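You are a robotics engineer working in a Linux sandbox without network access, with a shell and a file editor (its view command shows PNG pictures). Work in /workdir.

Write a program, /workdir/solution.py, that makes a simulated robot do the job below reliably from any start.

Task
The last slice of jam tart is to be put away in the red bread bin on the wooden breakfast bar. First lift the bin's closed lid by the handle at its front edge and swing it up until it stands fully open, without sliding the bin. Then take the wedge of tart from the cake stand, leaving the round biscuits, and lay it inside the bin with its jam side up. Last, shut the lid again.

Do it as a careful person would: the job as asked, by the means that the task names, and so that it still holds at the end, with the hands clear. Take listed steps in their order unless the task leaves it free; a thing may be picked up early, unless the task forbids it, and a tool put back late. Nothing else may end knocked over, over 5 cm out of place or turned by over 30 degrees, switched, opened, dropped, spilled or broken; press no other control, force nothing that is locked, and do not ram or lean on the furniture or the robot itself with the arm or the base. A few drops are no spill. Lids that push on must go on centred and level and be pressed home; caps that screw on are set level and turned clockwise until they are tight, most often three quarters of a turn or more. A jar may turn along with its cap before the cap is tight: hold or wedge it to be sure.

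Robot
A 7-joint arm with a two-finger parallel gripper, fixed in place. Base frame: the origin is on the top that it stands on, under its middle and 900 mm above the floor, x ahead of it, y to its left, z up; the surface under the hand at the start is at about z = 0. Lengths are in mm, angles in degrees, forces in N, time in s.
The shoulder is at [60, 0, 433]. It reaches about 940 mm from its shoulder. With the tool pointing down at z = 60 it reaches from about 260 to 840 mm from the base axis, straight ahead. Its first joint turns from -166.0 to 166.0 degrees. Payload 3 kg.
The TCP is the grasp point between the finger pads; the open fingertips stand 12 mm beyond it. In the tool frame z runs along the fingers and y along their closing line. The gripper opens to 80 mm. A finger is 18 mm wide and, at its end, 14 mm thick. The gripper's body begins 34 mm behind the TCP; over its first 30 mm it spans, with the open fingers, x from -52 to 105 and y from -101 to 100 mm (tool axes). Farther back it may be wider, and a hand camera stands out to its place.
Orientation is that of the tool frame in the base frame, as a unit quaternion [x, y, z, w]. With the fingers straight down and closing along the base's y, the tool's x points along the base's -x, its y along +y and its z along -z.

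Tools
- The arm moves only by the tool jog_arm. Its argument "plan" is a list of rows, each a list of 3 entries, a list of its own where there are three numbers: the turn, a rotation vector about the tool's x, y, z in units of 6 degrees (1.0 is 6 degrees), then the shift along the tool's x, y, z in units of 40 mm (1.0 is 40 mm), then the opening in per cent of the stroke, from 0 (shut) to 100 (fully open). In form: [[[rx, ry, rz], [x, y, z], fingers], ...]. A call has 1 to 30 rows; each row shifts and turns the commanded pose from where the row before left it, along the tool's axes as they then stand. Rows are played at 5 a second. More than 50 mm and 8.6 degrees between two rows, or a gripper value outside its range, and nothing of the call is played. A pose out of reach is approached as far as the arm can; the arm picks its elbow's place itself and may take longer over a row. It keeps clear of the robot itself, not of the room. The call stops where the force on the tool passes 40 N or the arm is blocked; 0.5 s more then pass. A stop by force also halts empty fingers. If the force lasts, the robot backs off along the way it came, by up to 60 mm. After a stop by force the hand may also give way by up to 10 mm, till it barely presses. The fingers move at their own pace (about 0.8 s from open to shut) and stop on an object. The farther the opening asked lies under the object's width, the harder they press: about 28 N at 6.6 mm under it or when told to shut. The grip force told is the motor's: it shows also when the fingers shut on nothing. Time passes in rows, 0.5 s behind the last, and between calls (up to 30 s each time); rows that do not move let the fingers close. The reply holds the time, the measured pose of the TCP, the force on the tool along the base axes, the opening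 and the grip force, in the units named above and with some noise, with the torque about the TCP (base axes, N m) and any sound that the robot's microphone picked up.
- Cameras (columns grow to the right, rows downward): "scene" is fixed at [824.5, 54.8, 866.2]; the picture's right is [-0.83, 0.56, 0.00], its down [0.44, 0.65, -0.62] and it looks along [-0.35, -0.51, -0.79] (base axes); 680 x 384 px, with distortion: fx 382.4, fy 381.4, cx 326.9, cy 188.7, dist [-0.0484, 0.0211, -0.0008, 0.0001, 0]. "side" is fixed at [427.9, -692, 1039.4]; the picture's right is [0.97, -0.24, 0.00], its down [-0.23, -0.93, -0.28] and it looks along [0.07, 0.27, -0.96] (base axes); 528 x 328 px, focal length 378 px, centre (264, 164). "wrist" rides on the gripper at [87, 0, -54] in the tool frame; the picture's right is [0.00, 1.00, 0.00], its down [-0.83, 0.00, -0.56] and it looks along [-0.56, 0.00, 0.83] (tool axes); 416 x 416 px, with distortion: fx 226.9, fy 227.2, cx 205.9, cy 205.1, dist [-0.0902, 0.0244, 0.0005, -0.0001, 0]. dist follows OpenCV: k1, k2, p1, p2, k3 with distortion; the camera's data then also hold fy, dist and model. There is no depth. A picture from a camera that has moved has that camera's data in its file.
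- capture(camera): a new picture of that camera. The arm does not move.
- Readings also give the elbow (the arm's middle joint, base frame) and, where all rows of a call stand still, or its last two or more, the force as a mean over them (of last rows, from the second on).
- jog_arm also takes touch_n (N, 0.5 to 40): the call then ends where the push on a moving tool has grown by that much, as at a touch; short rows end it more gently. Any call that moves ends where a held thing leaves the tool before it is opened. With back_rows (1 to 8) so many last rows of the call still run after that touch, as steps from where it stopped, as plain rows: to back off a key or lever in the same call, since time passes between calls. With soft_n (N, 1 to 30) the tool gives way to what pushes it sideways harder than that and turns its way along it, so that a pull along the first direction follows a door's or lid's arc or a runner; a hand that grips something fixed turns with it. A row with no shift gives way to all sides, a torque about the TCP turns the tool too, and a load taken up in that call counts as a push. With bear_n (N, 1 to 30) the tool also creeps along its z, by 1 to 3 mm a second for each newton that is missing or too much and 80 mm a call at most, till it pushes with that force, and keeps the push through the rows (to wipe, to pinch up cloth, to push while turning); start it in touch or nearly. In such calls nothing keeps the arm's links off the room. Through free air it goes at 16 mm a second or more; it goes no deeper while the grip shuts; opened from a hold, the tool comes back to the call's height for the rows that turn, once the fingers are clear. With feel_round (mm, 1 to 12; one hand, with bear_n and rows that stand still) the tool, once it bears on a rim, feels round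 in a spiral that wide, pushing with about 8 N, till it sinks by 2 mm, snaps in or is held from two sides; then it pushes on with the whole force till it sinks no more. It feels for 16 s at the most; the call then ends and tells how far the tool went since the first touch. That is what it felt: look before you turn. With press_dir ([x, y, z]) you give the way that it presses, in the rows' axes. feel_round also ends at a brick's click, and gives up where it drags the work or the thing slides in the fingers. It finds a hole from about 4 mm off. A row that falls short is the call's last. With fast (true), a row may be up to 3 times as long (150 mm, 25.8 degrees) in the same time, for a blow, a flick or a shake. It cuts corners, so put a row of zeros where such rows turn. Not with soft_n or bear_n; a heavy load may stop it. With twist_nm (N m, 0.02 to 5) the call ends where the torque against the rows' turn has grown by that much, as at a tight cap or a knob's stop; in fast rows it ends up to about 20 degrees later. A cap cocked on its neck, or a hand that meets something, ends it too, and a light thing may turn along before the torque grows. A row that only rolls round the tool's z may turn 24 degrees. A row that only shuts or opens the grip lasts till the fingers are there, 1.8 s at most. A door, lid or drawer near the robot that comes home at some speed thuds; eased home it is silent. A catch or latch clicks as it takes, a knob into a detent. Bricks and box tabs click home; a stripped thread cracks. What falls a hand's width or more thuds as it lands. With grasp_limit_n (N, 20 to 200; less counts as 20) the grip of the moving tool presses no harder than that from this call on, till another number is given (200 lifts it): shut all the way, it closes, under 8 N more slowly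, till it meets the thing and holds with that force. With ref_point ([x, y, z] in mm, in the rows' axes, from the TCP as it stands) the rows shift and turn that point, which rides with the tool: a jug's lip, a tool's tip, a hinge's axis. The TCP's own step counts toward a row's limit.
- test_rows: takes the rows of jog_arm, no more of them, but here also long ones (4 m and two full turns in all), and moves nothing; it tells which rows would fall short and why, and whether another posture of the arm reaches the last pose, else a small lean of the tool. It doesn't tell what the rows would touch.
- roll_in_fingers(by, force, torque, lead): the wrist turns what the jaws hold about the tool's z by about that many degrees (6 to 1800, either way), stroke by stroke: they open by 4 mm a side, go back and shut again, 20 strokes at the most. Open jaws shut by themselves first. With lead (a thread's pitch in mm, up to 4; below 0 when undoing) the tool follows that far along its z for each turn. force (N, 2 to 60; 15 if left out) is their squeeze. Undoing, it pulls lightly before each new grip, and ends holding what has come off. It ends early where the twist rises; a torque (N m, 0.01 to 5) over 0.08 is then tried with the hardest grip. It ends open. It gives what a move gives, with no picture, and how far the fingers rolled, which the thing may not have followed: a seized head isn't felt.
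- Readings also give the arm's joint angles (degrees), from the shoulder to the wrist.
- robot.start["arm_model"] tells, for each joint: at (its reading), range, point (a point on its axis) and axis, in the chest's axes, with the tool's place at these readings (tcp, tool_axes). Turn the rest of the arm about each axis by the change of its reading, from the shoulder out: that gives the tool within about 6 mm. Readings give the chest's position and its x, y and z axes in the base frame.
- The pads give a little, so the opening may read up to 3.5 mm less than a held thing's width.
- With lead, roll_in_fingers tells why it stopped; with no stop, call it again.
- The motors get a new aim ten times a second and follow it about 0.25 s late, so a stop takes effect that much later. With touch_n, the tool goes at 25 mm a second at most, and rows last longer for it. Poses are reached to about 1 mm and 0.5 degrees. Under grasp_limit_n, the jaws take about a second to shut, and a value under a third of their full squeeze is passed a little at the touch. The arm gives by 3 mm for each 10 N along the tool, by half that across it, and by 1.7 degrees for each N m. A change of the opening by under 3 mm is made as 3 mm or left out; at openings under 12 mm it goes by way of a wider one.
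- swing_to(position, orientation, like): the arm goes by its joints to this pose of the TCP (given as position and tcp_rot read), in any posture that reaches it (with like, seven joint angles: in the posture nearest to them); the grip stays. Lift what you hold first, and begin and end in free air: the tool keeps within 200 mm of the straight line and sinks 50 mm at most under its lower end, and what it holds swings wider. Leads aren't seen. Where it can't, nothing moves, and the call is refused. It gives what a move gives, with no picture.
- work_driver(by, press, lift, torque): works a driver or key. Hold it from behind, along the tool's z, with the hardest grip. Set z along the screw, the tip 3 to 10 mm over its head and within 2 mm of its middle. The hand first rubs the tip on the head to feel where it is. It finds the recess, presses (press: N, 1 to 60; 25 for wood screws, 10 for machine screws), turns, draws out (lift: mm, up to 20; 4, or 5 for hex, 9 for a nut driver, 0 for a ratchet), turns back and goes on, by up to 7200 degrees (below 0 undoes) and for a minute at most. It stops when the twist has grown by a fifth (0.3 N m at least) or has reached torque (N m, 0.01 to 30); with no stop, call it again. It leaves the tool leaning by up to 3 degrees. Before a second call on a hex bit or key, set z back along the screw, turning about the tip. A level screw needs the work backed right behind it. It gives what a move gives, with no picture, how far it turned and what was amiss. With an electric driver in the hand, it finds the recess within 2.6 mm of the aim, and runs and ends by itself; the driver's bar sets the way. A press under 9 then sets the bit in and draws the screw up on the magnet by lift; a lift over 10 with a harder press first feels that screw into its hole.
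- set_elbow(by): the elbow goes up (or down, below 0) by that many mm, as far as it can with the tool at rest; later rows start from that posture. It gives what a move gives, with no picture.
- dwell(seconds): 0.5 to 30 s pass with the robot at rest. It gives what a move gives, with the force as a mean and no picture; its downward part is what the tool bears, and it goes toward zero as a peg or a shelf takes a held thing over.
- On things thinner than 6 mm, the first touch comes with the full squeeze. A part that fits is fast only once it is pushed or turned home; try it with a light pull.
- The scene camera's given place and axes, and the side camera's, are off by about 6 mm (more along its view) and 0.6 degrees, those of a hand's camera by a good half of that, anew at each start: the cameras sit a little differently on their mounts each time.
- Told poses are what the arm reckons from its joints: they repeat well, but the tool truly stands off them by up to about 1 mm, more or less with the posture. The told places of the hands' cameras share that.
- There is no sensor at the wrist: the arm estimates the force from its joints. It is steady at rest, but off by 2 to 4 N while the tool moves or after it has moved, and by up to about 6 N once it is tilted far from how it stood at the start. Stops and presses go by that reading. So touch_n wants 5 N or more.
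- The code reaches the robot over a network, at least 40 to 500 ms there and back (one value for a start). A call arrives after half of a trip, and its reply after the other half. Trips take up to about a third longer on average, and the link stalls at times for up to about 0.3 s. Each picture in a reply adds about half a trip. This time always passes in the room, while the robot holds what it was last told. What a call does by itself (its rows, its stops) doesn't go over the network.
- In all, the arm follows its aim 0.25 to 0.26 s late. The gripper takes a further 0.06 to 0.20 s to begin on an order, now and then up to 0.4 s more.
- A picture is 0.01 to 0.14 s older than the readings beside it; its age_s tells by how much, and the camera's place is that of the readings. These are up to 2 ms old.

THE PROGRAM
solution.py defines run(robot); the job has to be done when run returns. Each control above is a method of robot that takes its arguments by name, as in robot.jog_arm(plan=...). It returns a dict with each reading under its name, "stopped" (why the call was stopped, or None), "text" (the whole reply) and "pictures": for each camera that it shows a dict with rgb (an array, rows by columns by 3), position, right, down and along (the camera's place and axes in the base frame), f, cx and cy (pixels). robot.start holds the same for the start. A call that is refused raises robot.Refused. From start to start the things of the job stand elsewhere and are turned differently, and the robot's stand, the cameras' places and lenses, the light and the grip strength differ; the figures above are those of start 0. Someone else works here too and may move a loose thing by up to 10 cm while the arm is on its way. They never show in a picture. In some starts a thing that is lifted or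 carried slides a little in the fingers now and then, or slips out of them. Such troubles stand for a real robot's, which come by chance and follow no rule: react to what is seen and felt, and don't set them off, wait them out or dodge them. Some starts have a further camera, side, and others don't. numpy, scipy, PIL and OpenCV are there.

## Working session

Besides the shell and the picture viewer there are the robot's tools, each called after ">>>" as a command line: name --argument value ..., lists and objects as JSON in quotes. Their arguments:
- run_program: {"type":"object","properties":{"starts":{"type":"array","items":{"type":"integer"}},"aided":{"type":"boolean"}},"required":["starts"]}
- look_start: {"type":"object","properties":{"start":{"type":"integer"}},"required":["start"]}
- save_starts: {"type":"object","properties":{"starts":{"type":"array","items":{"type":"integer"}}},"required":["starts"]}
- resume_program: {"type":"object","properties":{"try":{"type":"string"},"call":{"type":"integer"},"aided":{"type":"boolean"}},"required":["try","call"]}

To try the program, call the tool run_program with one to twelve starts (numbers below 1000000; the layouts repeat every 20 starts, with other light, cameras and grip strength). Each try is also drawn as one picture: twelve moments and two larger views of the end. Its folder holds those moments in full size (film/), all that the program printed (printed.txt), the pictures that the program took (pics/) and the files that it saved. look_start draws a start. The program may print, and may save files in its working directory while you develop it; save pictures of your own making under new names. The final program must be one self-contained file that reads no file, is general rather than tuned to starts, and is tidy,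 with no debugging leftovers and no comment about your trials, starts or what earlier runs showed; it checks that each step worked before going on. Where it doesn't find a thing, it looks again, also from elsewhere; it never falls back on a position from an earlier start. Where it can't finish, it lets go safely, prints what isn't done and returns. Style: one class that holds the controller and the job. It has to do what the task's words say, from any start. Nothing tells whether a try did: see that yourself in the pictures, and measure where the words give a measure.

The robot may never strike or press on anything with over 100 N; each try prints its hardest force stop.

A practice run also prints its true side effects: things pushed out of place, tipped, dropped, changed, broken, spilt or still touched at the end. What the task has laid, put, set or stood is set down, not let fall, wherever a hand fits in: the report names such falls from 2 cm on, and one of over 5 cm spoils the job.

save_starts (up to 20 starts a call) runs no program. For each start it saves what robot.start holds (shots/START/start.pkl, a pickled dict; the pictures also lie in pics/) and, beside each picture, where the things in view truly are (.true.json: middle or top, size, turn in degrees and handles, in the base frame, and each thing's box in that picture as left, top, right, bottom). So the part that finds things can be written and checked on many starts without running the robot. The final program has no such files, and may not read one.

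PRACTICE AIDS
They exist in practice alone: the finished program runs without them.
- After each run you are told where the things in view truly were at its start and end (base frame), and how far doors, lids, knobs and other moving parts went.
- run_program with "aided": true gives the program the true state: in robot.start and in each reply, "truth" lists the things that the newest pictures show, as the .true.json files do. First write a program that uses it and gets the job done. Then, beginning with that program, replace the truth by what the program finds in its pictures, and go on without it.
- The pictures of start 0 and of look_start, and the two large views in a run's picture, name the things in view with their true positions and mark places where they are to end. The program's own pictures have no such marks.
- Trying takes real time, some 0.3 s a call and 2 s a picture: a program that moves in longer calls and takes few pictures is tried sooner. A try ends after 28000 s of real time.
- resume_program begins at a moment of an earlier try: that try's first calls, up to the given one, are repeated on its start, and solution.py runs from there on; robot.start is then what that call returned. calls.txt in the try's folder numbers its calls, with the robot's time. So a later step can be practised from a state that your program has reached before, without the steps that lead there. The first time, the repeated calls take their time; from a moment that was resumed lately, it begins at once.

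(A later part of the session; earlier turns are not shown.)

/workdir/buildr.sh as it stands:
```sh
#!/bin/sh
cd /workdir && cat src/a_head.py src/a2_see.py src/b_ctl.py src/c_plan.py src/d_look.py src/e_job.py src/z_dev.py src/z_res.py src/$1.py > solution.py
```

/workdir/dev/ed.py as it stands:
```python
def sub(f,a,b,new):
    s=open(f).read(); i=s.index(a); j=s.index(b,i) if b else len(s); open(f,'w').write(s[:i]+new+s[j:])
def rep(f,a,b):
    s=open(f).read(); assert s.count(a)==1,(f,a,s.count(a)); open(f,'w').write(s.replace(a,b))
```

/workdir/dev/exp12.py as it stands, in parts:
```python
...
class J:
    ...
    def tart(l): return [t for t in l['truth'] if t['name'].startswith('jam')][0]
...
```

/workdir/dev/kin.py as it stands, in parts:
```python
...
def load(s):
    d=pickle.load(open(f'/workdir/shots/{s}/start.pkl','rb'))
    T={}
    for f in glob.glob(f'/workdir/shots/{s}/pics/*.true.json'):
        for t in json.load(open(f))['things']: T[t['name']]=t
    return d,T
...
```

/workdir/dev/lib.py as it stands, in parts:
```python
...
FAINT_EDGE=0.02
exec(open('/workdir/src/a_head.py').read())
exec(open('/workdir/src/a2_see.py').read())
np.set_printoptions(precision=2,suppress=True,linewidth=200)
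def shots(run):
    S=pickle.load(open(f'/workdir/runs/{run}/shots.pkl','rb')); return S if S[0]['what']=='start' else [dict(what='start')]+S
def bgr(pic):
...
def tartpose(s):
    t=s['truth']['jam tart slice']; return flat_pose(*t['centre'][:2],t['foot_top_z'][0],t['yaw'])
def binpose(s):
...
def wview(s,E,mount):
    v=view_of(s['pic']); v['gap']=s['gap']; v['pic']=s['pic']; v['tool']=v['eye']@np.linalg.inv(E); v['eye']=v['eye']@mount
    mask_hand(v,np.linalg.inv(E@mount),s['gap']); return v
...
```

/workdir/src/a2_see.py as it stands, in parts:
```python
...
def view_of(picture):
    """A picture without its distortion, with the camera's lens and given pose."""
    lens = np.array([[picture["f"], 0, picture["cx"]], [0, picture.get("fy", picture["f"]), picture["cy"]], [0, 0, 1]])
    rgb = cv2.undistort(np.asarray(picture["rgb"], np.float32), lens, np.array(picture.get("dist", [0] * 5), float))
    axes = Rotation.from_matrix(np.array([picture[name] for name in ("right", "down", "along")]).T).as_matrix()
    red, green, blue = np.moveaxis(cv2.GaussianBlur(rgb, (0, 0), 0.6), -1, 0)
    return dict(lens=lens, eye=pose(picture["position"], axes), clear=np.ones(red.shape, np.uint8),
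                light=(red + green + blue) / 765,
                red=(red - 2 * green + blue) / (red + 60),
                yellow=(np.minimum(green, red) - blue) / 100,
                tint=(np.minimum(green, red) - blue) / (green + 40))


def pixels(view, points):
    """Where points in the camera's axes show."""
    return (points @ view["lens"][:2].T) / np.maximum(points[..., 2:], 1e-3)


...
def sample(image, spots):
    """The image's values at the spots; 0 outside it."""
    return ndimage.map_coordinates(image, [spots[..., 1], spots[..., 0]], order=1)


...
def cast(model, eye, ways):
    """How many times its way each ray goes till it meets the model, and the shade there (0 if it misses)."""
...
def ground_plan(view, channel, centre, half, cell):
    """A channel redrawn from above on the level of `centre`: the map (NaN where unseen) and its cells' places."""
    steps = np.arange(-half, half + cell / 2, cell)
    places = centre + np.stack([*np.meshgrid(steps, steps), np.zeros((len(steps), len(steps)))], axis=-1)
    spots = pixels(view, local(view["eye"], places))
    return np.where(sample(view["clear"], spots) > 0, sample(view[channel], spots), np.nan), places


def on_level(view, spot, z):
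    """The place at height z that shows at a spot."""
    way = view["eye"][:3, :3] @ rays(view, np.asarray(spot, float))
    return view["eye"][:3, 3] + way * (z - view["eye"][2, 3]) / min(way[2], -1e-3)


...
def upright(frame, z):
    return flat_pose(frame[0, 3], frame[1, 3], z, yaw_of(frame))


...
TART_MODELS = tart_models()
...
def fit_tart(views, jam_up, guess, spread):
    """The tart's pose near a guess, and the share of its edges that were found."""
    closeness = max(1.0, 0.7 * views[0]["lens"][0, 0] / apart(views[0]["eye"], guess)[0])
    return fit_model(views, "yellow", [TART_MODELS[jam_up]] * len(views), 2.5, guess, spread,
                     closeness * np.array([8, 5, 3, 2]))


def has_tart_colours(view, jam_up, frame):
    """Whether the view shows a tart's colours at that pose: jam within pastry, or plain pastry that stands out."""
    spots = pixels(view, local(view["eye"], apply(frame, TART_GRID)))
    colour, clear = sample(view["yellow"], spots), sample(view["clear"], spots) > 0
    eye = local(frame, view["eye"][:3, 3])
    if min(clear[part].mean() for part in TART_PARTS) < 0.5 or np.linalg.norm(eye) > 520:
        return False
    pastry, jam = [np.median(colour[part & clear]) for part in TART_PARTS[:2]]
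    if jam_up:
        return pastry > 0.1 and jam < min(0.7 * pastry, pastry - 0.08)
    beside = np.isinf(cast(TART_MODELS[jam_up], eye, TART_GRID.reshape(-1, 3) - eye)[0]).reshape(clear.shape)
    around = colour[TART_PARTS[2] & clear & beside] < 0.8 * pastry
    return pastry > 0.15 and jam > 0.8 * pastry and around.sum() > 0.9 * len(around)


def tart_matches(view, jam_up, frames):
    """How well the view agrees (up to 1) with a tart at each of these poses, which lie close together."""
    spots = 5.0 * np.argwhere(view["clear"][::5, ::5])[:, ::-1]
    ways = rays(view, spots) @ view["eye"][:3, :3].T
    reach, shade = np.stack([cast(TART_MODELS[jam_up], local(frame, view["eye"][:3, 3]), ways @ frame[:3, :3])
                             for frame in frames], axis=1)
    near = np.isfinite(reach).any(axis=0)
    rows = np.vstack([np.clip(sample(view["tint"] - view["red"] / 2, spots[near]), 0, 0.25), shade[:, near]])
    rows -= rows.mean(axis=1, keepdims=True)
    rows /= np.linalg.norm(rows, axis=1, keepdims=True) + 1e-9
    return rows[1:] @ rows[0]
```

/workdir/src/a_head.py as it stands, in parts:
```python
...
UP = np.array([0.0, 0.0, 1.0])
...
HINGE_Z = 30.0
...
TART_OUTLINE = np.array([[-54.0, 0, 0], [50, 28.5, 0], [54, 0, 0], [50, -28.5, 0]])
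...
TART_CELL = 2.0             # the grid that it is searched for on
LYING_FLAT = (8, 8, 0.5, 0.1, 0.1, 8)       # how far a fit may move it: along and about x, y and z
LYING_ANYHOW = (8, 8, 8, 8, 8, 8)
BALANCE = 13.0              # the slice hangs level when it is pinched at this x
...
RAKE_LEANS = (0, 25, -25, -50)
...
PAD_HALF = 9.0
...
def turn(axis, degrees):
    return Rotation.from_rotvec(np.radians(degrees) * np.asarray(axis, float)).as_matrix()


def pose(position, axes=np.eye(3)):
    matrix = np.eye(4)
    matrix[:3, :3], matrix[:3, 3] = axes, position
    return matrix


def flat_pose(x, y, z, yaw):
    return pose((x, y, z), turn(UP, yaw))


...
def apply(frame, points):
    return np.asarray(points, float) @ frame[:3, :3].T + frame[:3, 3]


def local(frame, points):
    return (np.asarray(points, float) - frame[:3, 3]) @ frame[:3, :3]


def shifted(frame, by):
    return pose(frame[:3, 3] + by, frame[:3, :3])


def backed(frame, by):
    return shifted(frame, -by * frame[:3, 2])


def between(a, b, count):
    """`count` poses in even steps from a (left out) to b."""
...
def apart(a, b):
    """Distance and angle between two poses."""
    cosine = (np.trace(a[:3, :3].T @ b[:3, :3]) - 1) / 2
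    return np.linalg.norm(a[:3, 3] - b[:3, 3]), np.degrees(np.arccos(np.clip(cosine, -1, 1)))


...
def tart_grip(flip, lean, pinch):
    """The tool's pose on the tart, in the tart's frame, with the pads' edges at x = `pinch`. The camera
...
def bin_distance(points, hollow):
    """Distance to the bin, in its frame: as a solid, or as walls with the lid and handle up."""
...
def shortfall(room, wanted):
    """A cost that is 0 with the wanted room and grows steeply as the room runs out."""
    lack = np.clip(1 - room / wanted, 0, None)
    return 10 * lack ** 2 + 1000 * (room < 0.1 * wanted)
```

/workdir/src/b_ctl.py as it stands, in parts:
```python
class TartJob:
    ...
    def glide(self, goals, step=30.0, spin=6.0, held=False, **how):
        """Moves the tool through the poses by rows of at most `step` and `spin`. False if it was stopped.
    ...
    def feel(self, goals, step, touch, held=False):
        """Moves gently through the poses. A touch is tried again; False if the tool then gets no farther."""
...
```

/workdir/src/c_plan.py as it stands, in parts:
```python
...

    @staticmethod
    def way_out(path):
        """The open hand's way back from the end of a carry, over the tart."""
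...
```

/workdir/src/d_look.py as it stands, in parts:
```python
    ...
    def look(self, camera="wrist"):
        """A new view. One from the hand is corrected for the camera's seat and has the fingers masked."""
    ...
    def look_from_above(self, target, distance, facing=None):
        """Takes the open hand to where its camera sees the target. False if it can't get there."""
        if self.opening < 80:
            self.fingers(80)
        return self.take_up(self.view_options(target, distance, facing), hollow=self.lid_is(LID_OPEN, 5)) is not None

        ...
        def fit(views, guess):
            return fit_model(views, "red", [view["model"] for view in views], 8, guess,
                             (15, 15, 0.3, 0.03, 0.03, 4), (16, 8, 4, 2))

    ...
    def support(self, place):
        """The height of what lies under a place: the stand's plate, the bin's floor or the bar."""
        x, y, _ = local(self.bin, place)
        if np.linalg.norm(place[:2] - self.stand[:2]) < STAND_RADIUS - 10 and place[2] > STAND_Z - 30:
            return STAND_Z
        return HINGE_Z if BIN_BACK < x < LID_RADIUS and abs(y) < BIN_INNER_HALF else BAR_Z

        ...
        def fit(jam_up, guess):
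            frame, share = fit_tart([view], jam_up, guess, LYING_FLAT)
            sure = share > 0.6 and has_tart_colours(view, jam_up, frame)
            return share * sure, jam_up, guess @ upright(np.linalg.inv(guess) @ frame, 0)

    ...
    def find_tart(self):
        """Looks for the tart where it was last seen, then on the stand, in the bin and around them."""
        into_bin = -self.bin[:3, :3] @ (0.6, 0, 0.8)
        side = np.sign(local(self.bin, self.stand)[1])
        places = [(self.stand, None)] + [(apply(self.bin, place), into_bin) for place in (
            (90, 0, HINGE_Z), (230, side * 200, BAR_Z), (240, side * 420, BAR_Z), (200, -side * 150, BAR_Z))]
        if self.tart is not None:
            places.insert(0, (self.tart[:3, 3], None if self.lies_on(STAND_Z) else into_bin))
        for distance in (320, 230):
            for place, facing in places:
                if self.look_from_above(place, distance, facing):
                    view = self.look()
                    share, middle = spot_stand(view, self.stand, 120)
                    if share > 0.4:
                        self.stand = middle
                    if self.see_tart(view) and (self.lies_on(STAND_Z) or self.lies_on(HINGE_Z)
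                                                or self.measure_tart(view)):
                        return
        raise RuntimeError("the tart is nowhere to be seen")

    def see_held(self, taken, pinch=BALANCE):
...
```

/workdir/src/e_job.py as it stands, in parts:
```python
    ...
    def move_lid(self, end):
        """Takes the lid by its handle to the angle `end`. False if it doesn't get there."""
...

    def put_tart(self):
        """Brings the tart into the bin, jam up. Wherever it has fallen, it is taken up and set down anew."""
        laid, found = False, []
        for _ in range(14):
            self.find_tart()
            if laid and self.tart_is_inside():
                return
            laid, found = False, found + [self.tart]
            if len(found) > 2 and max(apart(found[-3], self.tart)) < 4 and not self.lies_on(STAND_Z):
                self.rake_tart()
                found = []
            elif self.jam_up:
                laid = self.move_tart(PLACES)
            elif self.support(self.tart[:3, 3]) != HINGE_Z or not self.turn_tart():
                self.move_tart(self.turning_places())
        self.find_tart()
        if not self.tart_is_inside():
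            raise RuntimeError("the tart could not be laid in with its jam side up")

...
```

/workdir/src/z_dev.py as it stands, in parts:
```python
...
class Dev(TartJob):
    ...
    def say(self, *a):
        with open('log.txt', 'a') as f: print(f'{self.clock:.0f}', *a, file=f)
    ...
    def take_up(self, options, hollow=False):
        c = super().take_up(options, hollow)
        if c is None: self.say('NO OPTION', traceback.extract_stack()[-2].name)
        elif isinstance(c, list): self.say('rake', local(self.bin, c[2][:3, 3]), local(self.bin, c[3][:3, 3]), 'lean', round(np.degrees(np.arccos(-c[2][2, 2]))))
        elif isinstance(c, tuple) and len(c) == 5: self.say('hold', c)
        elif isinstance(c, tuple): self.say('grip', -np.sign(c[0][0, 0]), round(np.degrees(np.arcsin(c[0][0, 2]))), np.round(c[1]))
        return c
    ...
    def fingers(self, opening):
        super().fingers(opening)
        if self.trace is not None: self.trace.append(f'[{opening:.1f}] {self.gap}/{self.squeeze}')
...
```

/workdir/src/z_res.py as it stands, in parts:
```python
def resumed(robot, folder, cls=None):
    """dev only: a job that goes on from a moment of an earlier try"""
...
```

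```bash
cd /workdir/dev && cat > ev18.py <<'E'
from lib import *
TART_EDGES = [(105, 16.7), (-105, 16.7), (22, 51.8), (-17, 50.7)]
CH=sys.argv[1]
def edgewise_guesses(view, z):
    """Ways for a tart to stand on an edge at about height z, one for each of the view's yellowest lumps."""
    colour, places = ground_plan(view, CH, on_level(view, view["lens"][:2, 2], z + 25), 420, 3.0)
    if not np.isfinite(colour).any():
        return
    colour = np.nan_to_num(colour, nan=np.nanmedian(colour)).astype(np.float32)
    lumps = (cv2.GaussianBlur(colour, (0, 0), 4) - cv2.GaussianBlur(colour, (0, 0), 12))[45:-45, 45:-45]
    peaks = np.argwhere(lumps == ndimage.maximum_filter(lumps, 25))
    for row, column in peaks[np.argsort(-lumps[tuple(peaks.T)])[:3]]:
        window, cells = colour[row:row + 91, column:column + 91], places[row + 15:row + 76, column + 15:column + 76]
        finds = []
        for (bearing, height), yaw in itertools.product(TART_EDGES, range(0, 360, 15)):
            axes = turn(UP, yaw) @ turn((0, 1, 0), 90) @ turn(UP, -bearing)
            frame = pose((*(cells[30, 30] - axes @ (BALANCE, 0, 8))[:2], z + height), axes)
            eye = local(frame, view["eye"][:3, 3])
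            reach, shade = np.reshape(cast(TART_MODELS[True], eye, local(frame, cells).reshape(-1, 3) - eye), (2, 61, 61))
            near = ndimage.binary_dilation(np.isfinite(reach), iterations=4)
            scores = cv2.matchTemplate(window, np.float32(shade), cv2.TM_CCOEFF_NORMED, mask=np.float32(near))
            _, score, _, spot = cv2.minMaxLoc(np.where(scores <= 1, scores, 0))
            finds.append((score, shifted(frame, 3.0 * np.array([*spot, 15]) - 45)))
        yield max(finds, key=lambda find: find[0])
def prep(s):
    v=wview(s,s['camera'],s['mount']); v['mix']=np.clip(v['tint']-v['red']/2,0,0.3); v['mix2']=v['tint']+v['yellow']/2; return v
if len(sys.argv)==2:
  for run,idx in (('041_start135',(13,14,16,17,19,20)),('049_start163',(70,72,73,75,76,78,79))):
    S=pickle.load(open(f'/workdir/runs/{run}/shots.pkl','rb')); o=[]
    for i in idx:
        s=S[i]; v=prep(s); c=np.array(s['truth']['jam tart slice']['centre']); out=[]
        for sc,g in edgewise_guesses(v,15.):
            f,sh=fit_tart([v],True,g,(4,4,4,1,4,4)); d=np.linalg.norm(f[:3,3]-c)
            if sc+sh>1.3 or d<60: out.append(f'{sc:.2f}/{sh:.2f} d{d:.0f} n{np.degrees(np.arctan2(f[1,2],f[0,2])):.0f}')
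        o.append(f'#{i} '+', '.join(out))
    print(CH,' | '.join(o))
else:
  n=0
  for d in sorted(glob.glob('/workdir/runs/0*')):
    run=d.split('/')[-1]
    if run[:3] not in sys.argv[2].split(','): continue
    for i,s in enumerate(pickle.load(open(d+'/shots.pkl','rb'))):
        if s['by']!='find_tart': continue
        v=prep(s); t=s['truth'].get('jam tart slice'); n+=1
        for sc,g in edgewise_guesses(v,15.):
            if sc<0.6: continue
            f,sh=fit_tart([v],True,g,(4,4,4,1,4,4))
            if sh>0.66 and not (t['tilt']==90 and np.linalg.norm(f[:3,3]-t['centre'])<40): print(run,i,f"{sc:.2f}/{sh:.2f} d{np.linalg.norm(f[:3,3]-t['centre']):.0f}",t['tilt'],local(s['bin'],f[:3,3]).round(), 'st',np.linalg.norm(on_level(v,pixels(v,local(v['eye'],f[:3,3])),100)-s['stand']).round())
  print(n)
E
(python3 ev18.py yellow; python3 ev18.py tint) & (python3 ev18.py mix; python3 ev18.py mix2); wait
```

```text
yellow #13 0.69/0.77 d5 n-168 | #14 0.87/0.91 d24 n-167 | #16 0.57/0.19 d36 n59 | #17  | #19  | #20 
yellow #70 0.85/0.99 d7 n102 | #72 0.87/0.99 d7 n102 | #73 0.83/0.95 d10 n102 | #75 0.87/0.95 d16 n101 | #76 0.84/0.98 d7 n102 | #78 0.86/0.99 d7 n102 | #79 0.78/0.59 d41 n120
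mix #13 0.75/0.77 d5 n-168 | #14 0.91/0.89 d25 n180 | #16  | #17 0.69/0.53 d17 n1 | #19  | #20 0.60/0.36 d38 n154
mix #70 0.87/0.99 d7 n102 | #72 0.88/0.99 d7 n102 | #73 0.90/0.98 d8 n102, 0.82/0.98 d8 n102 | #75 0.90/0.95 d16 n101 | #76 0.88/0.98 d7 n102 | #78 0.87/0.99 d7 n102 | #79 0.87/0.88 d6 n104, 0.70/0.86 d8 n104
mix2 #13 0.72/0.77 d5 n-168 | #14 0.88/0.90 d24 n180 | #16  | #17  | #19  | #20 0.57/0.39 d38 n154
mix2 #70 0.84/0.99 d7 n102 | #72 0.83/0.99 d7 n102 | #73 0.85/0.95 d10 n102, 0.78/0.94 d12 n102 | #75 0.85/0.95 d16 n101 | #76 0.82/0.98 d7 n102 | #78 0.82/0.99 d7 n102 | #79 0.76/0.59 d44 n120
tint #13 0.70/0.77 d5 n-168 | #14 0.88/0.89 d25 n180 | #16 0.73/0.66 d9 n-168 | #17  | #19  | #20 0.60/0.39 d38 n154
tint #70  | #72 0.79/0.99 d7 n102, 0.76/0.99 d7 n102 | #73  | #75 0.78/0.94 d16 n101 | #76 0.78/0.98 d7 n102, 0.69/0.98 d7 n102 | #78 0.78/0.99 d7 n102, 0.75/0.99 d7 n102 | #79 0.73/0.57 d50 n136
```

```bash
cd /workdir/dev && sed -i 's/on_level(view, view\["lens"\]\[:2, 2\], z + 25), 420/on_level(view, view["lens"][:2, 2] * (1, 0.6), z + 25), 420/; s/,0,0.3)/,0,0.25)/; s/)\[:3\]\]:/)[:4]]:/' ev18.py && (python3 ev18.py mix; python3 ev18.py mix 049) & cd /workdir/dev; sleep 1; python3 ev18.py mix 041,040; wait
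```

```text
mix #13 0.70/0.77 d5 n-168 | #14 0.90/0.89 d25 n180 | #16 0.71/0.66 d9 n-168 | #17 0.68/0.49 d18 n1 | #19 0.62/0.84 d7 n-175 | #20 0.59/0.36 d38 n154
mix #70 0.88/0.99 d7 n102 | #72 0.87/0.99 d7 n102 | #73 0.91/0.98 d8 n102, 0.84/0.98 d8 n102 | #75 0.88/0.94 d16 n101 | #76 0.88/0.98 d7 n102 | #78 0.86/0.99 d7 n102 | #79 0.89/0.89 d6 n104, 0.72/0.77 d10 n105
049_start140 16 0.63/0.68 d21 0 [ 84. -18.  28.] st 390.0
049_start166 10 0.65/0.70 d109 0 [ 59. 446.  66.] st 23.0
42
040_start148 12 0.77/0.69 d161 0 [360. 337.  67.] st 383.0
040_start151 38 0.67/0.69 d36 180 [112. -32.  66.] st 441.0
040_start151 44 0.61/0.69 d38 180 [110. -32.  66.] st 444.0
041_start139 12 0.73/0.84 d207 0 [346. 421.  35.] st 209.0
041_start143 7 0.83/0.66 d262 0 [416. 534.  33.] st 251.0
114
```

```bash
cd /workdir && python3 - <<'E'
exec(open('dev/ed.py').read())
rep('src/a_head.py','''LYING_FLAT = (8''','''# The edges that it can come to stand on: the bearing of each one's normal, and its distance from the origin.
TART_EDGES = [(105, 16.7), (-105, 16.7), (22, 51.8), (-17, 50.7)]
LYING_FLAT = (8''')
rep('src/a2_see.py','''    return dict(lens=lens, eye=pose(picture["position"], axes), clear=np.ones(red.shape, np.uint8),
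                light=(red + green + blue) / 765,
                red=(red - 2 * green + blue) / (red + 60),
                yellow=(np.minimum(green, red) - blue) / 100,
                tint=(np.minimum(green, red) - blue) / (green + 40))
''','''    redness, yellowness = (red - 2 * green + blue) / (red + 60), np.minimum(green, red) - blue
    tint = yellowness / (green + 40)
    return dict(lens=lens, eye=pose(picture["position"], axes), clear=np.ones(red.shape, np.uint8),
                light=(red + green + blue) / 765, red=redness, yellow=yellowness / 100, tint=tint,
                pastry=np.clip(tint - redness / 2, 0, 0.25))
''')
rep('src/a2_see.py','''np.clip(sample(view["tint"] - view["red"] / 2, spots[near]), 0, 0.25)''','''sample(view["pastry"], spots[near])''')
rep('src/a2_see.py','''def has_tart_colours(''','''def edgewise_guesses(view):
    """How a tart may stand on an edge in the view: the best match for each of a few lumps of its colour."""
    colour, places = ground_plan(view, "pastry", on_level(view, view["lens"][:2, 2] * (1, 0.6), 40), 420, 3.0)
    colour = np.float32(np.nan_to_num(colour, nan=np.median(view["pastry"])))
    lumps = (cv2.GaussianBlur(colour, (0, 0), 4) - cv2.GaussianBlur(colour, (0, 0), 12))[45:-45, 45:-45]
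    peaks = np.argwhere(lumps == ndimage.maximum_filter(lumps, 25))
    for row, column in peaks[np.argsort(-lumps[tuple(peaks.T)])[:4]]:
        window, cells = colour[row:row + 91, column:column + 91], places[row + 15:row + 76, column + 15:column + 76]
        finds = []
        for (bearing, height), yaw in itertools.product(TART_EDGES, range(0, 360, 15)):
            axes = turn(UP, yaw) @ turn((0, 1, 0), 90) @ turn(UP, -bearing)
            frame = pose((*(cells[30, 30] - axes @ (BALANCE, 0, 8))[:2], HINGE_Z / 2 + height), axes)
            eye = local(frame, view["eye"][:3, 3])
            ways = local(frame, cells).reshape(-1, 3) - eye
            reach, shade = np.float32(cast(TART_MODELS[True], eye, ways)).reshape(2, 61, 61)
            near = np.float32(ndimage.binary_dilation(np.isfinite(reach), iterations=4))
            scores = cv2.matchTemplate(window, shade, cv2.TM_CCOEFF_NORMED, mask=near)
            _, score, _, spot = cv2.minMaxLoc(np.where(scores <= 1, scores, 0))
            finds.append((score, shifted(frame, 3.0 * np.array([*spot, 15]) - 45)))
        score, frame = max(finds, key=lambda find: find[0])
        if score > 0.6:
            yield frame


def spot_edgewise(views):
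    """The pose of a tart that stands on an edge, if two of the views agree on one; else None."""
    finds = [(view, guess) for view in views for guess in edgewise_guesses(view)]
    fits = [fit_tart([one, other], True, guess, LYING_ANYHOW)
            for (one, guess), (other, second) in itertools.permutations(finds, 2)
            if one is not other and max(apart(guess, second)) < 45]
    frame, share = max(fits, key=lambda fit: fit[1], default=(None, 0.0))
    return frame if share > 0.7 else None


def has_tart_colours(''')
rep('src/d_look.py','''        for distance in (320, 230):
            for place, facing in places:
                if self.look_from_above(place, distance, facing):
                    view = self.look()
''','''        views = []
        for distance in (320, 230):
            for place, facing in places:
                if self.look_from_above(place, distance, facing):
                    view = self.look()
                    views.append(view)
''')
rep('src/d_look.py','''                        return
        raise RuntimeError("the tart is nowhere''','''                        return
            frame = spot_edgewise(views)
            if frame is not None:
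                self.tart, self.jam_up = frame, False
                return
        raise RuntimeError("the tart is nowhere''')
rep('src/c_plan.py','''    @staticmethod
    def way_out''','''    def tip_options(self, tart):
        """Ways to tip a tart that stands on an edge onto its base, with the shut fingers high on its face."""
        corners, way = apply(tart, TART_OUTLINE), -tart[:3, 2] * (1, 1, 0)
        spot = (apply(tart, (BALANCE, 0, 0)) + corners[corners[:, 2].argmax()]) / 2
        options = []
        for yaw, lean in itertools.product(range(0, 360, 30), RAKE_LEANS):
            hand = flat_pose(*spot, yaw) @ tart_grip(1, lean, PAD_HALF)
            before = shifted(hand, -55 * way)
            path = np.array([backed(shifted(before, 25 * UP), 70), before, hand, shifted(hand, 40 * UP - 15 * way)])
            walls = bin_distance(local(self.bin, path[:, :3, 3]), True).min() - 20
            if hand[:3, 2] @ way > -0.1:
                options.append((list(path), 5 * (1 + hand[2, 2]) + shortfall(walls, 10.0), path))
        return options

    @staticmethod
    def way_out''')
rep('src/e_job.py','''    def put_tart(self):''','''    def tip_tart(self):
        """Lays a tart that has come to stand on an edge flat again."""
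        path = self.take_up(self.tip_options(self.tart), hollow=True)
        if path is None:
            raise RuntimeError("the tart stands on its edge out of the hand's reach")
        self.fingers(4)
        self.glide(path[3:] if self.feel(path[1:3], 4, 8) else [shifted(self.tool, 40 * UP)], step=10)
        self.tart = upright(self.tart, self.support(self.tart[:3, 3]))

    def put_tart(self):''')
rep('src/e_job.py','''            if len(found) > 2 and max''','''            if self.tart[2, 2] < 0.5:
                self.tip_tart()
            elif len(found) > 2 and max''')
rep('src/z_dev.py',"elif isinstance(c, list): self.say('rake', local(self.bin, c[2][:3, 3]), local(self.bin, c[3][:3, 3]),","elif isinstance(c, list): self.say('rake' if len(c) == 5 else 'rake/tip', local(self.bin, c[-3][:3, 3]), local(self.bin, c[-2][:3, 3]),")
E
cat src/z_res.py buildr.sh src/r4.py; cd dev; python3 - <<'E'
from lib import *
for run,idx in (('041_start135',range(13,19)),('041_start135',range(19,25)),('049_start163',range(70,76)),('049_start163',range(76,81))):
    S=pickle.load(open(f'/workdir/runs/{run}/shots.pkl','rb')); t=time.time()
    f=spot_edgewise([wview(S[i],S[i]['camera'],S[i]['mount']) for i in idx]); print(run, None if f is None else (f[:3,3],f[:3,2]), S[idx[0]]['truth']['jam tart slice']['centre'], time.time()-t)
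E
grep -n "^.* 47[0-9]\.\|^.* 480\." ../runs/049_start163/calls.txt; grep " 8[5-9]\.\| 90\." ../runs/041_start135/calls.txt
```

```text
def resumed(robot, folder, cls=None):
    """dev only: a job that goes on from a moment of an earlier try"""
    import re
    cls = cls or Dev
    S = pickle.load(open(f'/workdir/runs/{folder}/shots.pkl', 'rb'))
    st = pickle.load(open('/workdir/shots/%d/start.pkl' % (int(folder.split('start')[1]) % 20), 'rb'))
    now = robot.start
    class R:
        start = st
    job = cls.__new__(cls); job.__init__(R); job.robot = robot
    s = [s for s in S if s['by'] == 'reach_tart'][-1]
    job.camera, job.mount, job.bin, job.stand, job.tart, job.lid = s['camera'], s['mount'], s['bin'], s['stand'], s['tart'], s['lid']
    job.pad_views = [0] * 9
    job.note(robot.dwell(seconds=0.5)); job.opening = job.gap - 0.3
    return job
#!/bin/sh
cd /workdir && cat src/a_head.py src/a2_see.py src/b_ctl.py src/c_plan.py src/d_look.py src/e_job.py src/z_dev.py src/z_res.py src/$1.py > solution.py
class Drop(Dev):
    drops = 0
    def carry_tart(self, path):
        if self.drops >= 1: return super().carry_tart(path)
        self.drops += 1
        rng = np.random.default_rng(int(abs(self.mount[0, 3]) * 1e6)); k = rng.uniform(3, 8); i = int(k)
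        taken = np.linalg.inv(path[0]) @ self.tart
        goals = path[1:i + 1] + [between(path[i], path[i + 1], 10)[int((k - i) * 10)]]
        self.glide(goals[:1], step=4); self.move_held(goals[1:], 12)
        self.glide([self.tool @ pose((0, 0, 0), turn((0, 1, 0), rng.uniform(-25, 25)))], spin=3)
        self.say('rake-free DROP at', local(self.bin, self.tool[:3, 3]), 'r', round(np.linalg.norm(self.tool[:2, 3] - self.stand[:2])))
        self.fingers(self.gap + 3.2); self.wait(1)
        self.tart = upright(self.tool @ taken, self.support(self.tool[:3, 3]))
        return False
    def move_lid(self, end):
        if end == 0: raise RuntimeError('Done: in')
        return super().move_lid(end)
def run(robot):
    job = Drop(robot)
    try: job.run()
    finally: pickle.dump(job.shots, open('shots.pkl', 'wb'))
041_start135 (array([431.49, 228.25,  47.49]), array([-0.99, -0.12,  0.  ])) [423.0, 228.0, 51.0] 14.287774324417114
041_start135 None [423.0, 228.0, 51.0] 14.89908766746521
049_start163 (array([377.44, 575.36,  45.27]), array([-0.21,  0.98, -0.01])) [374.0, 582.0, 46.0] 14.003938913345337
049_start163 (array([376.73, 575.33,  45.54]), array([-0.21,  0.98, -0.02])) [374.0, 582.0, 46.0] 11.08911657333374
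335:335 471.0 s jog_arm
336:336 472.2 s jog_arm
337:337 474.6 s jog_arm
338:338 475.5 s jog_arm
339:339 477.3 s swing_to
340:340 478.9 s swing_to
341:341 480.4 s swing_to
342:342 480.5 s capture
55 85.4 s dwell
56 86.6 s jog_arm
57 87.9 s jog_arm
58 89.2 s jog_arm
59 90.9 s swing_to
```

```bash
cd /workdir && cat > src/r5.py <<'E'
def run(robot):
    folder = '049_start163' if robot.start['clock'] > 300 else '041_start135'
    job = resumed(robot, folder)
    if '135' in folder: job.tart = upright(job.tool, 20)
    try:
        job.put_tart(); print('Done: in', job.move_lid(0.0))
    finally: pickle.dump(job.shots, open('shots.pkl', 'wb'))
E
./buildr.sh r5
```

```text
(no output)
```

>>> resume_program --try "049_start163" --call 338 --aided true

```text
start 163: the program crashed; ended at 872 s after 175 calls; force stops 0; side effects: tart slice tipped; picture: runs/050_start163/film.png
truly, at the start (base frame, mm): bread bin lid middle [371.0, 611.0, 136.0], turned to -0.0 degrees (shut 0.0, open 78.0); jam tart slice middle [706.0, 292.0, 109.0], turned -34.0 degrees; bread bin middle [409.0, 665.0, 113.0], turned -35.0 degrees; calculator key 7 middle [370.0, 162.0, 16.0], slid to -0.0 (shut 0.0, open 3.0); calculator key 4 middle [355.0, 143.0, 16.0], slid to -0.0 (shut 0.0, open 3.0); calculator key 8 middle [389.0, 148.0, 16.0], slid to -0.0 (shut 0.0, open 3.0)
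truly, at the end (base frame, mm): bread bin lid middle [482.0, 767.0, 160.0], turned to 78.0 degrees (shut 0.0, open 78.0); jam tart slice middle [471.0, 561.0, 46.0], turned -35.0 degrees; bread bin top [415.0, 672.0, 30.0], turned -35.0 degrees; bread bin middle [409.0, 665.0, 113.0], turned -35.0 degrees; nutcracker lever middle [-115.0, 394.0, 180.0], turned to 0.1 degrees (shut 0.0, open 55.0); lever nutcracker middle [-94.0, 363.0, 39.0], turned 34.0 degrees; walnut middle [135.0, 233.0, 21.0], turned 49.0 degrees; walnut middle [91.0, 224.0, 21.0], turned 174.0 degrees; walnut middle [111.0, 202.0, 21.0], turned -43.0 degrees; nut dish middle [105.0, 207.0, 14.0], turned -46.0 degrees; walnut middle [128.0, 174.0, 20.0], turned -46.0 degrees
truly, parts that move: bread bin lid turns from 0 (shut) to 78 (open) degrees: -0 at the start, -0 to 78 on the way, 78 at the end; calculator key 7 slides from 0 (shut) to 3 (open) mm: -0 at the start, -0 to -0 on the way, -0 at the end; calculator key 4 slides from 0 (shut) to 3 (open) mm: -0 at the start, -0 to -0 on the way, -0 at the end; calculator key 8 slides from 0 (shut) to 3 (open) mm: -0 at the start, -0 to -0 on the way, -0 at the end; nutcracker lever turns from 0 (shut) to 55 (open) degrees: 0.1 at the start, 0.1 to 0.1 on the way, 0.1 at the end; calculator key 1 slides from 0 (shut) to 3 (open) mm: -0 at the start, -0 to -0 on the way, -0 at the end; calculator key 5 slides from 0 (shut) to 3 (open) mm: -0 at the start, -0 to -0 on the way, -0 at the end; calculator key 9 slides from 0 (shut) to 3 (open) mm: -0 at the start, -0 to -0 on the way, -0 at the end
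Traceback (most recent call last):
  File "solution.py", line 1613, in run
    job.put_tart(); print('Done: in', job.move_lid(0.0))
    ~~~~~~~~~~~~^^
  File "solution.py", line 1458, in put_tart
    self.tip_tart()
    ~~~~~~~~~~~~~^^
  File "solution.py", line 1444, in tip_tart
    raise RuntimeError("the tart stands on its edge out of the hand's reach")
RuntimeError: the tart stands on its edge out of the hand's reach
```

>>> resume_program --try "041_start135" --call 57 --aided true

```text
start 135: the program ran to its end; ended at 250 s after 85 calls; force stops 0; side effects: none; picture: runs/051_start135/film.png
truly, at the start (base frame, mm): bread bin lid middle [385.0, 621.0, 136.0], turned to -0.0 degrees (shut 0.0, open 78.0); jam tart slice middle [681.0, 292.0, 109.0], turned -36.0 degrees; bread bin middle [433.0, 667.0, 113.0], turned -46.0 degrees; nutcracker lever middle [-111.0, 396.0, 180.0], turned to 0.1 degrees (shut 0.0, open 55.0)
truly, at the end (base frame, mm): bread bin lid middle [385.0, 621.0, 136.0], turned to -0.0 degrees (shut 0.0, open 78.0); jam tart slice middle [402.0, 639.0, 39.0], turned -134.0 degrees; bread bin middle [433.0, 667.0, 113.0], turned -46.0 degrees; walnut middle [133.0, 226.0, 21.0], turned 47.0 degrees; walnut middle [88.0, 219.0, 21.0], turned 172.0 degrees; walnut middle [108.0, 196.0, 21.0], turned -45.0 degrees; nut dish middle [102.0, 201.0, 14.0], turned -48.0 degrees; walnut middle [124.0, 167.0, 20.0], turned -48.0 degrees; calculator key 7 middle [365.0, 146.0, 16.0], slid to -0.0 (shut 0.0, open 3.0); nutcracker lever middle [-111.0, 396.0, 180.0], turned to 0.1 degrees (shut 0.0, open 55.0); dipped biscuit middle [667.0, 386.0, 106.0], turned -68.0 degrees; calculator key 4 middle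 [349.0, 127.0, 16.0], slid to -0.0 (shut 0.0, open 3.0); lever nutcracker middle [-91.0, 364.0, 39.0], turned 32.0 degrees; calculator key 8 middle [384.0, 131.0, 16.0], slid to -0.0 (shut 0.0, open 3.0); calculator key 1 middle [334.0, 108.0, 16.0], slid to -0.0 (shut 0.0, open 3.0); calculator key 5 middle [368.0, 112.0, 16.0], slid to -0.0 (shut 0.0, open 3.0)
truly, parts that move: bread bin lid turns from 0 (shut) to 78 (open) degrees: -0 at the start, -0 to 78 on the way, -0 at the end; nutcracker lever turns from 0 (shut) to 55 (open) degrees: 0.1 at the start, 0.1 to 0.1 on the way, 0.1 at the end; calculator key 7 slides from 0 (shut) to 3 (open) mm: -0 at the start, -0 to -0 on the way, -0 at the end; calculator key 4 slides from 0 (shut) to 3 (open) mm: -0 at the start, -0 to -0 on the way, -0 at the end; calculator key 8 slides from 0 (shut) to 3 (open) mm: -0 at the start, -0 to -0 on the way, -0 at the end; calculator key 1 slides from 0 (shut) to 3 (open) mm: -0 at the start, -0 to -0 on the way, -0 at the end; calculator key 5 slides from 0 (shut) to 3 (open) mm: -0 at the start, -0 to -0 on the way, -0 at the end; calculator divide key slides from 0 (shut) to 3 (open) mm: -0 at the start, -0 to -0 on the way, -0 at the end
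Done: in True
```

```bash
cd /workdir && ls -d runs/05*; for n in 050 051; do python3 dev/summ.py $n | cut -c1-140; done
```

```text
runs/050_start163
runs/051_start135
== 050_start163  maxF 0 holds 0
   482 #0 tart False
   490 #1 tart False
   497 #2 tart False
   500 #3 tart False
   503 #4 tart False
   509 #5 tart False
   526 rake/tip [119.  -34.   80.2] [155.9   6.8  80.2] lean 0
   541 #6 tart False
   548 #7 tart False
   556 #8 tart False
   560 #9 tart False
   563 #10 tart False
   569 #11 tart False
   585 rake/tip [152.3 -14.1  81. ] [174.7  36.2  81. ] lean 0
   600 #12 tart False
   608 #13 tart False
   615 #14 tart False
   618 #15 tart False
   621 #16 tart False
   627 #17 tart False
   643 rake/tip [182.4  16.6  80.1] [180.4  71.6  80.1] lean 0
   659 #18 tart False
   666 #19 tart False
   673 #20 tart False
   676 #21 tart False
   680 #22 tart False
   686 #23 tart False
   701 rake/tip [201.6  59.   79.7] [168.5 102.9  79.7] lean 0
   717 #24 tart False
   725 #25 tart False
   732 #26 tart True sh 0.6 DOWN d [-1.2 15.4  0.  28.5] err [ 2.4  6.6 -7.5  6.4]
   743 measured False [137.1  98.3  30. ] head 66 up [0. 0.] true tilt 90 err [ 2.4  6.6 -7.5  6.4]
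   748 #29 tart False
   751 #30 tart False
   756 #31 tart False
   770 rake/tip [196.5  88.7  82.4] [150.4 118.7  82.4] lean 25
   786 #32 tart False
   793 #33 tart False
   800 #34 tart False
   803 #35 tart False
   806 #36 tart False
   812 #37 tart False
   827 rake/tip [175.3 111.7  81.7] [123.1 128.8  81.7] lean 25
   846 #38 tart False
   852 #39 tart False
   859 #40 tart False
   863 #41 tart False
   866 #42 tart False
   872 NO OPTION tip_tart
== 051_start135  maxF 6.8 holds 1 grip -1.0 -12 [ 19.  85. 245.  56.   0.]
   92 #0 tart False
   98 #1 tart False
   106 #2 tart False
   109 #3 tart False
   114 #4 tart False
   120 #5 tart False
   138 rake/tip [391.3 276.2  80.9] [347.4 309.3  80.9] lean 0
   155 #6 tart True sh 0.86 up d [ -2.2  51.8 -20.  -72.5] err [ 0.7  0.3 -0.5 -0.5]
   167 measured True [307.  343.3   0. ] head -19 up [0. 0.] true tilt 0 err [-0.2  0.5 -0.5 -0.3]
   186 pinch True n1 max 2.7 end 0.94
```

```bash
cd /workdir && python3 - <<'E'
exec(open('dev/ed.py').read())
sub('src/c_plan.py','    def tip_options','    @staticmethod','''    def tip_options(self, tart):
        """Ways to tip a tart that stands on an edge onto its base: the shut fingers stroke up and over its face."""
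        corners, way = apply(tart, TART_OUTLINE), 0.7 * UP - tart[:3, 2] * (1, 1, 0)
        end = 0.6 * apply(tart, (BALANCE, 0, 0)) + 0.4 * corners[corners[:, 2].argmax()] + 15 * UP
        options = []
        for yaw, lean in itertools.product(range(0, 360, 30), RAKE_LEANS):
            last = flat_pose(*end, yaw) @ tart_grip(1, lean, PAD_HALF)
            first = shifted(last, -48 * way)
            path = np.array([backed(shifted(first, 40 * UP), 70), first, last, shifted(last, 40 * UP)])
            walls = bin_distance(local(self.bin, path[:, :3, 3]), True).min() - 20
            if last[:2, 2] @ way[:2] > -0.1:
                options.append((list(path), 5 * (1 + last[2, 2]) + shortfall(walls, 10.0), path))
        return options

''')
E
./buildr.sh r5
```

```text
(no output)
```

>>> resume_program --try "049_start163" --call 338 --aided true

```text
start 163: the program ran to its end; ended at 706 s after 125 calls; force stops 0; side effects: none; picture: runs/052_start163/film.png
truly, at the start (base frame, mm): bread bin lid middle [371.0, 611.0, 136.0], turned to -0.0 degrees (shut 0.0, open 78.0); jam tart slice middle [706.0, 292.0, 109.0], turned -34.0 degrees; bread bin middle [409.0, 665.0, 113.0], turned -35.0 degrees; calculator key 7 middle [370.0, 162.0, 16.0], slid to -0.0 (shut 0.0, open 3.0); calculator key 4 middle [355.0, 143.0, 16.0], slid to -0.0 (shut 0.0, open 3.0); calculator key 8 middle [389.0, 148.0, 16.0], slid to -0.0 (shut 0.0, open 3.0)
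truly, at the end (base frame, mm): bread bin lid middle [371.0, 611.0, 136.0], turned to -0.0 degrees (shut 0.0, open 78.0); jam tart slice middle [377.0, 615.0, 39.0], turned 87.0 degrees; bread bin middle [409.0, 665.0, 113.0], turned -35.0 degrees; walnut middle [135.0, 233.0, 21.0], turned 49.0 degrees; calculator key 7 middle [370.0, 162.0, 16.0], slid to -0.0 (shut 0.0, open 3.0); walnut middle [91.0, 224.0, 21.0], turned 174.0 degrees; walnut middle [111.0, 202.0, 21.0], turned -43.0 degrees; nut dish middle [105.0, 207.0, 14.0], turned -46.0 degrees; calculator key 4 middle [355.0, 143.0, 16.0], slid to -0.0 (shut 0.0, open 3.0); calculator key 8 middle [389.0, 148.0, 16.0], slid to -0.0 (shut 0.0, open 3.0); walnut middle [128.0, 174.0, 20.0], turned -46.0 degrees; calculator key 1 middle [340.0, 124.0, 16.0], slid to -0.0 (shut 0.0, open 3.0); calculator key 5 middle [374.0, 128.0, 16.0], slid to -0.0 (shut 0.0, open 3.0); calculator key 9 middle [408.0, 133.0, 16.0], slid to -0.0 (shut 0.0, open 3.0); calculator middle [390.0, 129.0, 7.0], turned -38.0 degrees; dipped biscuit middle [689.0, 386.0, 106.0], turned -66.0 degrees
truly, parts that move: bread bin lid turns from 0 (shut) to 78 (open) degrees: -0 at the start, -0 to 78 on the way, -0 at the end; calculator key 7 slides from 0 (shut) to 3 (open) mm: -0 at the start, -0 to -0 on the way, -0 at the end; calculator key 4 slides from 0 (shut) to 3 (open) mm: -0 at the start, -0 to -0 on the way, -0 at the end; calculator key 8 slides from 0 (shut) to 3 (open) mm: -0 at the start, -0 to -0 on the way, -0 at the end; nutcracker lever turns from 0 (shut) to 55 (open) degrees: 0.1 at the start, 0.1 to 0.1 on the way, 0.1 at the end; calculator key 9 slides from 0 (shut) to 3 (open) mm: -0 at the start, -0 to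 -0 on the way, -0 at the end; calculator key 5 slides from 0 (shut) to 3 (open) mm: -0 at the start, -0 to -0 on the way, -0 at the end; calculator divide key slides from 0 (shut) to 3 (open) mm: -0 at the start, -0 to -0 on the way, -0 at the end
Done: in True
```

```bash
cd /workdir && python3 dev/summ.py 052 | grep -v "tart False" | cut -c1-140
```

```text
== 052_start163  maxF 3.9 holds 1 grip 1.0 12 [-136.  105.  245.   56.    0.]
   525 rake/tip [121.9 -26.3  58.5] [154.3   9.1  92.1] lean 0
   583 rake/tip [149.  -10.6  58.1] [170.6  32.2  91.7] lean 0
   600 #12 tart True sh 0.68 up d [ 55.1  50.4 -10.   13.2] err [ 3.2  0.6  3.5 -0.5]
   611 measured True [215.4  64.1  17.8] head -14 up [-17.8  -1.9] true tilt 18 err [-3.   0.1  1.3 -0.2]
   644 pinch True n3 max 1.4 end 1.02
   646 #19 held -8 9.2 m 0.47 40.3/0.7 tilt 7 slid [ 0.1  1.1  3.6 -0.2]
   648 #20 held -4 4.7 m 0.44 40.3/1.4 tilt 8 slid [ 0.1  1.7  3.2 -0.6]
   660 #21 held -8 9.2 m 0.71 40.3/0.9 tilt 8 slid [ 1.3  1.   3.5 -0.5]
   663 #22 held -8 8.7 m 0.71 40.3/0.7 tilt 7 slid [1.2 1.1 3.  0.1]
```

```bash
cd /workdir && cat > src/r6.py <<'E'
def run(robot):
    job = resumed(robot, '049_start163'); job.find_tart(); tart = job.tart
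    corners, way = apply(tart, TART_OUTLINE), 0.35 * UP - tart[:3, 2] * (1, 1, 0)
    end = 0.4 * apply(tart, (BALANCE, 0, 0)) + 0.6 * corners[corners[:, 2].argmax()] + 8 * UP
    options = []
    for yaw in (0, 180):
        last = flat_pose(*end, np.degrees(np.arctan2(way[1], way[0])) + yaw) @ tart_grip(1, 0, PAD_HALF); first = shifted(last, -48 * way)
        path = np.array([backed(shifted(first, 40 * UP), 70), first, last, shifted(last, 40 * UP)]); options.append((list(path), 0, path))
    path = job.take_up(options, hollow=True); job.fingers(4); job.glide(path[1:2], step=10)
    for g in between(path[1], path[2], 8)[2:]:
        job.glide([g], step=4); job.look(); t = job.truth['jam tart slice']; print(local(tart, apply(job.tool, (0, 0, 12))).round(), round(job.tool[2, 3] - 42), t['centre'], t['yaw'], t['tilt'])
    pickle.dump(job.shots, open('shots.pkl', 'wb'))
E
./buildr.sh r6
```

```text
(no output)
```

>>> resume_program --try "049_start163" --call 338 --aided true

```text
start 163: the program crashed; ended at 523 s after 22 calls; force stops 0; side effects: tart slice tipped; picture: runs/053_start163/film.png
truly, at the start (base frame, mm): bread bin lid middle [371.0, 611.0, 136.0], turned to -0.0 degrees (shut 0.0, open 78.0); jam tart slice middle [706.0, 292.0, 109.0], turned -34.0 degrees; bread bin middle [409.0, 665.0, 113.0], turned -35.0 degrees; calculator key 7 middle [370.0, 162.0, 16.0], slid to -0.0 (shut 0.0, open 3.0); calculator key 4 middle [355.0, 143.0, 16.0], slid to -0.0 (shut 0.0, open 3.0); calculator key 8 middle [389.0, 148.0, 16.0], slid to -0.0 (shut 0.0, open 3.0)
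truly, at the end (base frame, mm): bread bin lid middle [482.0, 767.0, 160.0], turned to 78.0 degrees (shut 0.0, open 78.0); jam tart slice middle [374.0, 582.0, 46.0], turned -167.0 degrees; bread bin top [415.0, 672.0, 30.0], turned -35.0 degrees; bread bin middle [409.0, 665.0, 113.0], turned -35.0 degrees; nutcracker lever middle [-115.0, 394.0, 180.0], turned to 0.1 degrees (shut 0.0, open 55.0); lever nutcracker middle [-94.0, 363.0, 39.0], turned 34.0 degrees; walnut middle [135.0, 233.0, 21.0], turned 49.0 degrees; walnut middle [91.0, 224.0, 21.0], turned 174.0 degrees; walnut middle [111.0, 202.0, 21.0], turned -43.0 degrees; nut dish middle [105.0, 207.0, 14.0], turned -46.0 degrees; walnut middle [128.0, 174.0, 20.0], turned -46.0 degrees
truly, parts that move: bread bin lid turns from 0 (shut) to 78 (open) degrees: -0 at the start, -0 to 78 on the way, 78 at the end; calculator key 7 slides from 0 (shut) to 3 (open) mm: -0 at the start, -0 to -0 on the way, -0 at the end; calculator key 4 slides from 0 (shut) to 3 (open) mm: -0 at the start, -0 to -0 on the way, -0 at the end; calculator key 8 slides from 0 (shut) to 3 (open) mm: -0 at the start, -0 to -0 on the way, -0 at the end; nutcracker lever turns from 0 (shut) to 55 (open) degrees: 0.1 at the start, 0.1 to 0.1 on the way, 0.1 at the end; calculator key 9 slides from 0 (shut) to 3 (open) mm: -0 at the start, -0 to -0 on the way, -0 at the end; calculator key 5 slides from 0 (shut) to 3 (open) mm: -0 at the start, -0 to -0 on the way, -0 at the end; calculator divide key slides from 0 (shut) to 3 (open) mm: -0 at the start, -0 to -0 on the way, -0 at the end
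Traceback (most recent call last):
  File "solution.py", line 1616, in run
    path = job.take_up(options, hollow=True); job.fingers(4); job.glide(path[1:2], step=10)
                                                                        ~~~~^^^^^
TypeError: 'NoneType' object is not subscriptable
```

```bash
cd /workdir && python3 - <<'E'
exec(open('dev/ed.py').read())
rep('src/c_plan.py','0.7 * UP - tart[:3, 2]','0.35 * UP - tart[:3, 2]')
rep('src/c_plan.py','end = 0.6 * apply(tart, (BALANCE, 0, 0)) + 0.4 * corners[corners[:, 2].argmax()] + 15 * UP','end = (apply(tart, (BALANCE, 0, 0)) + corners[corners[:, 2].argmax()]) / 2 + 9 * UP')
E
cat > src/r6.py <<'E'
def run(robot):
    job = resumed(robot, '049_start163'); job.find_tart(); tart = job.tart
    path = job.take_up(job.tip_options(tart), hollow=True); job.fingers(4); job.glide(path[1:2], step=10)
    print(tart[:3, 2] @ path[1][:3, :3])
    def st():
        job.look(); t = job.truth['jam tart slice']; print(local(tart, apply(job.tool, (0, 0, 12))).round(), round(job.tool[2, 3] - 42), t['centre'], t['yaw'], t['tilt'])
    for g in between(path[1], path[2], 12)[3:8]:
        job.glide([g], step=4); st()
    job.glide(path[1:2]); st(); job.glide([between(path[1], path[2], 1)[0]], step=52); st()
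    pickle.dump(job.shots, open('shots.pkl', 'wb'))
E
./buildr.sh r6
```

```text
(no output)
```

>>> resume_program --try "049_start163" --call 338 --aided true

```text
start 163: the program crashed; ended at 537 s after 38 calls; force stops 0; side effects: tart slice tipped; picture: runs/054_start163/film.png
truly, at the start (base frame, mm): bread bin lid middle [371.0, 611.0, 136.0], turned to -0.0 degrees (shut 0.0, open 78.0); jam tart slice middle [706.0, 292.0, 109.0], turned -34.0 degrees; bread bin middle [409.0, 665.0, 113.0], turned -35.0 degrees; calculator key 7 middle [370.0, 162.0, 16.0], slid to -0.0 (shut 0.0, open 3.0); calculator key 4 middle [355.0, 143.0, 16.0], slid to -0.0 (shut 0.0, open 3.0); calculator key 8 middle [389.0, 148.0, 16.0], slid to -0.0 (shut 0.0, open 3.0)
truly, at the end (base frame, mm): bread bin lid middle [482.0, 767.0, 160.0], turned to 78.0 degrees (shut 0.0, open 78.0); jam tart slice middle [377.0, 571.0, 46.0], turned -156.0 degrees; bread bin middle [409.0, 665.0, 113.0], turned -35.0 degrees; dipped biscuit middle [689.0, 386.0, 106.0], turned -66.0 degrees; walnut middle [135.0, 233.0, 21.0], turned 49.0 degrees; dipped biscuit middle [720.0, 388.0, 117.0], turned -65.0 degrees
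truly, parts that move: bread bin lid turns from 0 (shut) to 78 (open) degrees: -0 at the start, -0 to 78 on the way, 78 at the end; calculator key 7 slides from 0 (shut) to 3 (open) mm: -0 at the start, -0 to -0 on the way, -0 at the end; calculator key 4 slides from 0 (shut) to 3 (open) mm: -0 at the start, -0 to -0 on the way, -0 at the end; calculator key 8 slides from 0 (shut) to 3 (open) mm: -0 at the start, -0 to -0 on the way, -0 at the end; nutcracker lever turns from 0 (shut) to 55 (open) degrees: 0.1 at the start, 0.1 to 0.1 on the way, 0.1 at the end; calculator key 9 slides from 0 (shut) to 3 (open) mm: -0 at the start, -0 to -0 on the way, -0 at the end; calculator key 5 slides from 0 (shut) to 3 (open) mm: -0 at the start, -0 to -0 on the way, -0 at the end; calculator divide key slides from 0 (shut) to 3 (open) mm: -0 at the start, -0 to -0 on the way, -0 at the end
[-0.3  1.   0. ]
[32. 14. 32.] 36 [374.0, 581.0, 46.0] -167.0 90
[32. 17. 28.] 39 [375.0, 578.0, 46.0] -164.0 90
[32. 16. 24.] 39 [375.0, 576.0, 46.0] -162.0 90
[33. 18. 20.] 41 [376.0, 573.0, 46.0] -159.0 90
[33. 19. 16.] 42 [377.0, 571.0, 46.0] -156.0 90
[30.  9. 48.] 31 [377.0, 571.0, 46.0] -156.0 90
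Traceback (most recent call last):
  File "solution.py", line 1616, in run
    job.glide(path[1:2]); st(); job.glide([between(path[1], path[2], 1)[0]], step=52); st()
                                ~~~~~~~~~^^^^^^^^^^^^^^^^^^^^^^^^^^^^^^^^^^^^^^^^^^^^
  File "solution.py", line 768, in glide
    self.note(self.robot.jog_arm(plan=[self.row(a, b) for a, b in zip(part, part[1:])], **how))
              ~~~~~~~~~~~~~~~~~~^^^^^^^^^^^^^^^^^^^^^^^^^^^^^^^^^^^^^^^^^^^^^^^^^^^^^^^^^^^^^^
Refused: row 1 steps farther than a row can; nothing moved
```

```bash
cd /workdir && sed -i 's/first = shifted(last, -48 \* way)/first = shifted(last, -46 * way)/' src/c_plan.py && cat > src/r6.py <<'E'
def run(robot):
    job = resumed(robot, '049_start163'); job.find_tart(); tart = job.tart
    path = job.take_up(job.tip_options(tart), hollow=True); job.fingers(4); job.glide(path[1:2], step=10)
    def st():
        job.look(); t = job.truth['jam tart slice']; print(local(tart, apply(job.tool, (0, 0, 12))).round(), round(job.tool[2, 3] - 42), t['centre'], t['yaw'], t['tilt'])
    job.glide(path[2:3], step=49.9); st()
    pickle.dump(job.shots, open('shots.pkl', 'wb'))
E
./buildr.sh r6
```

```text
(no output)
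```

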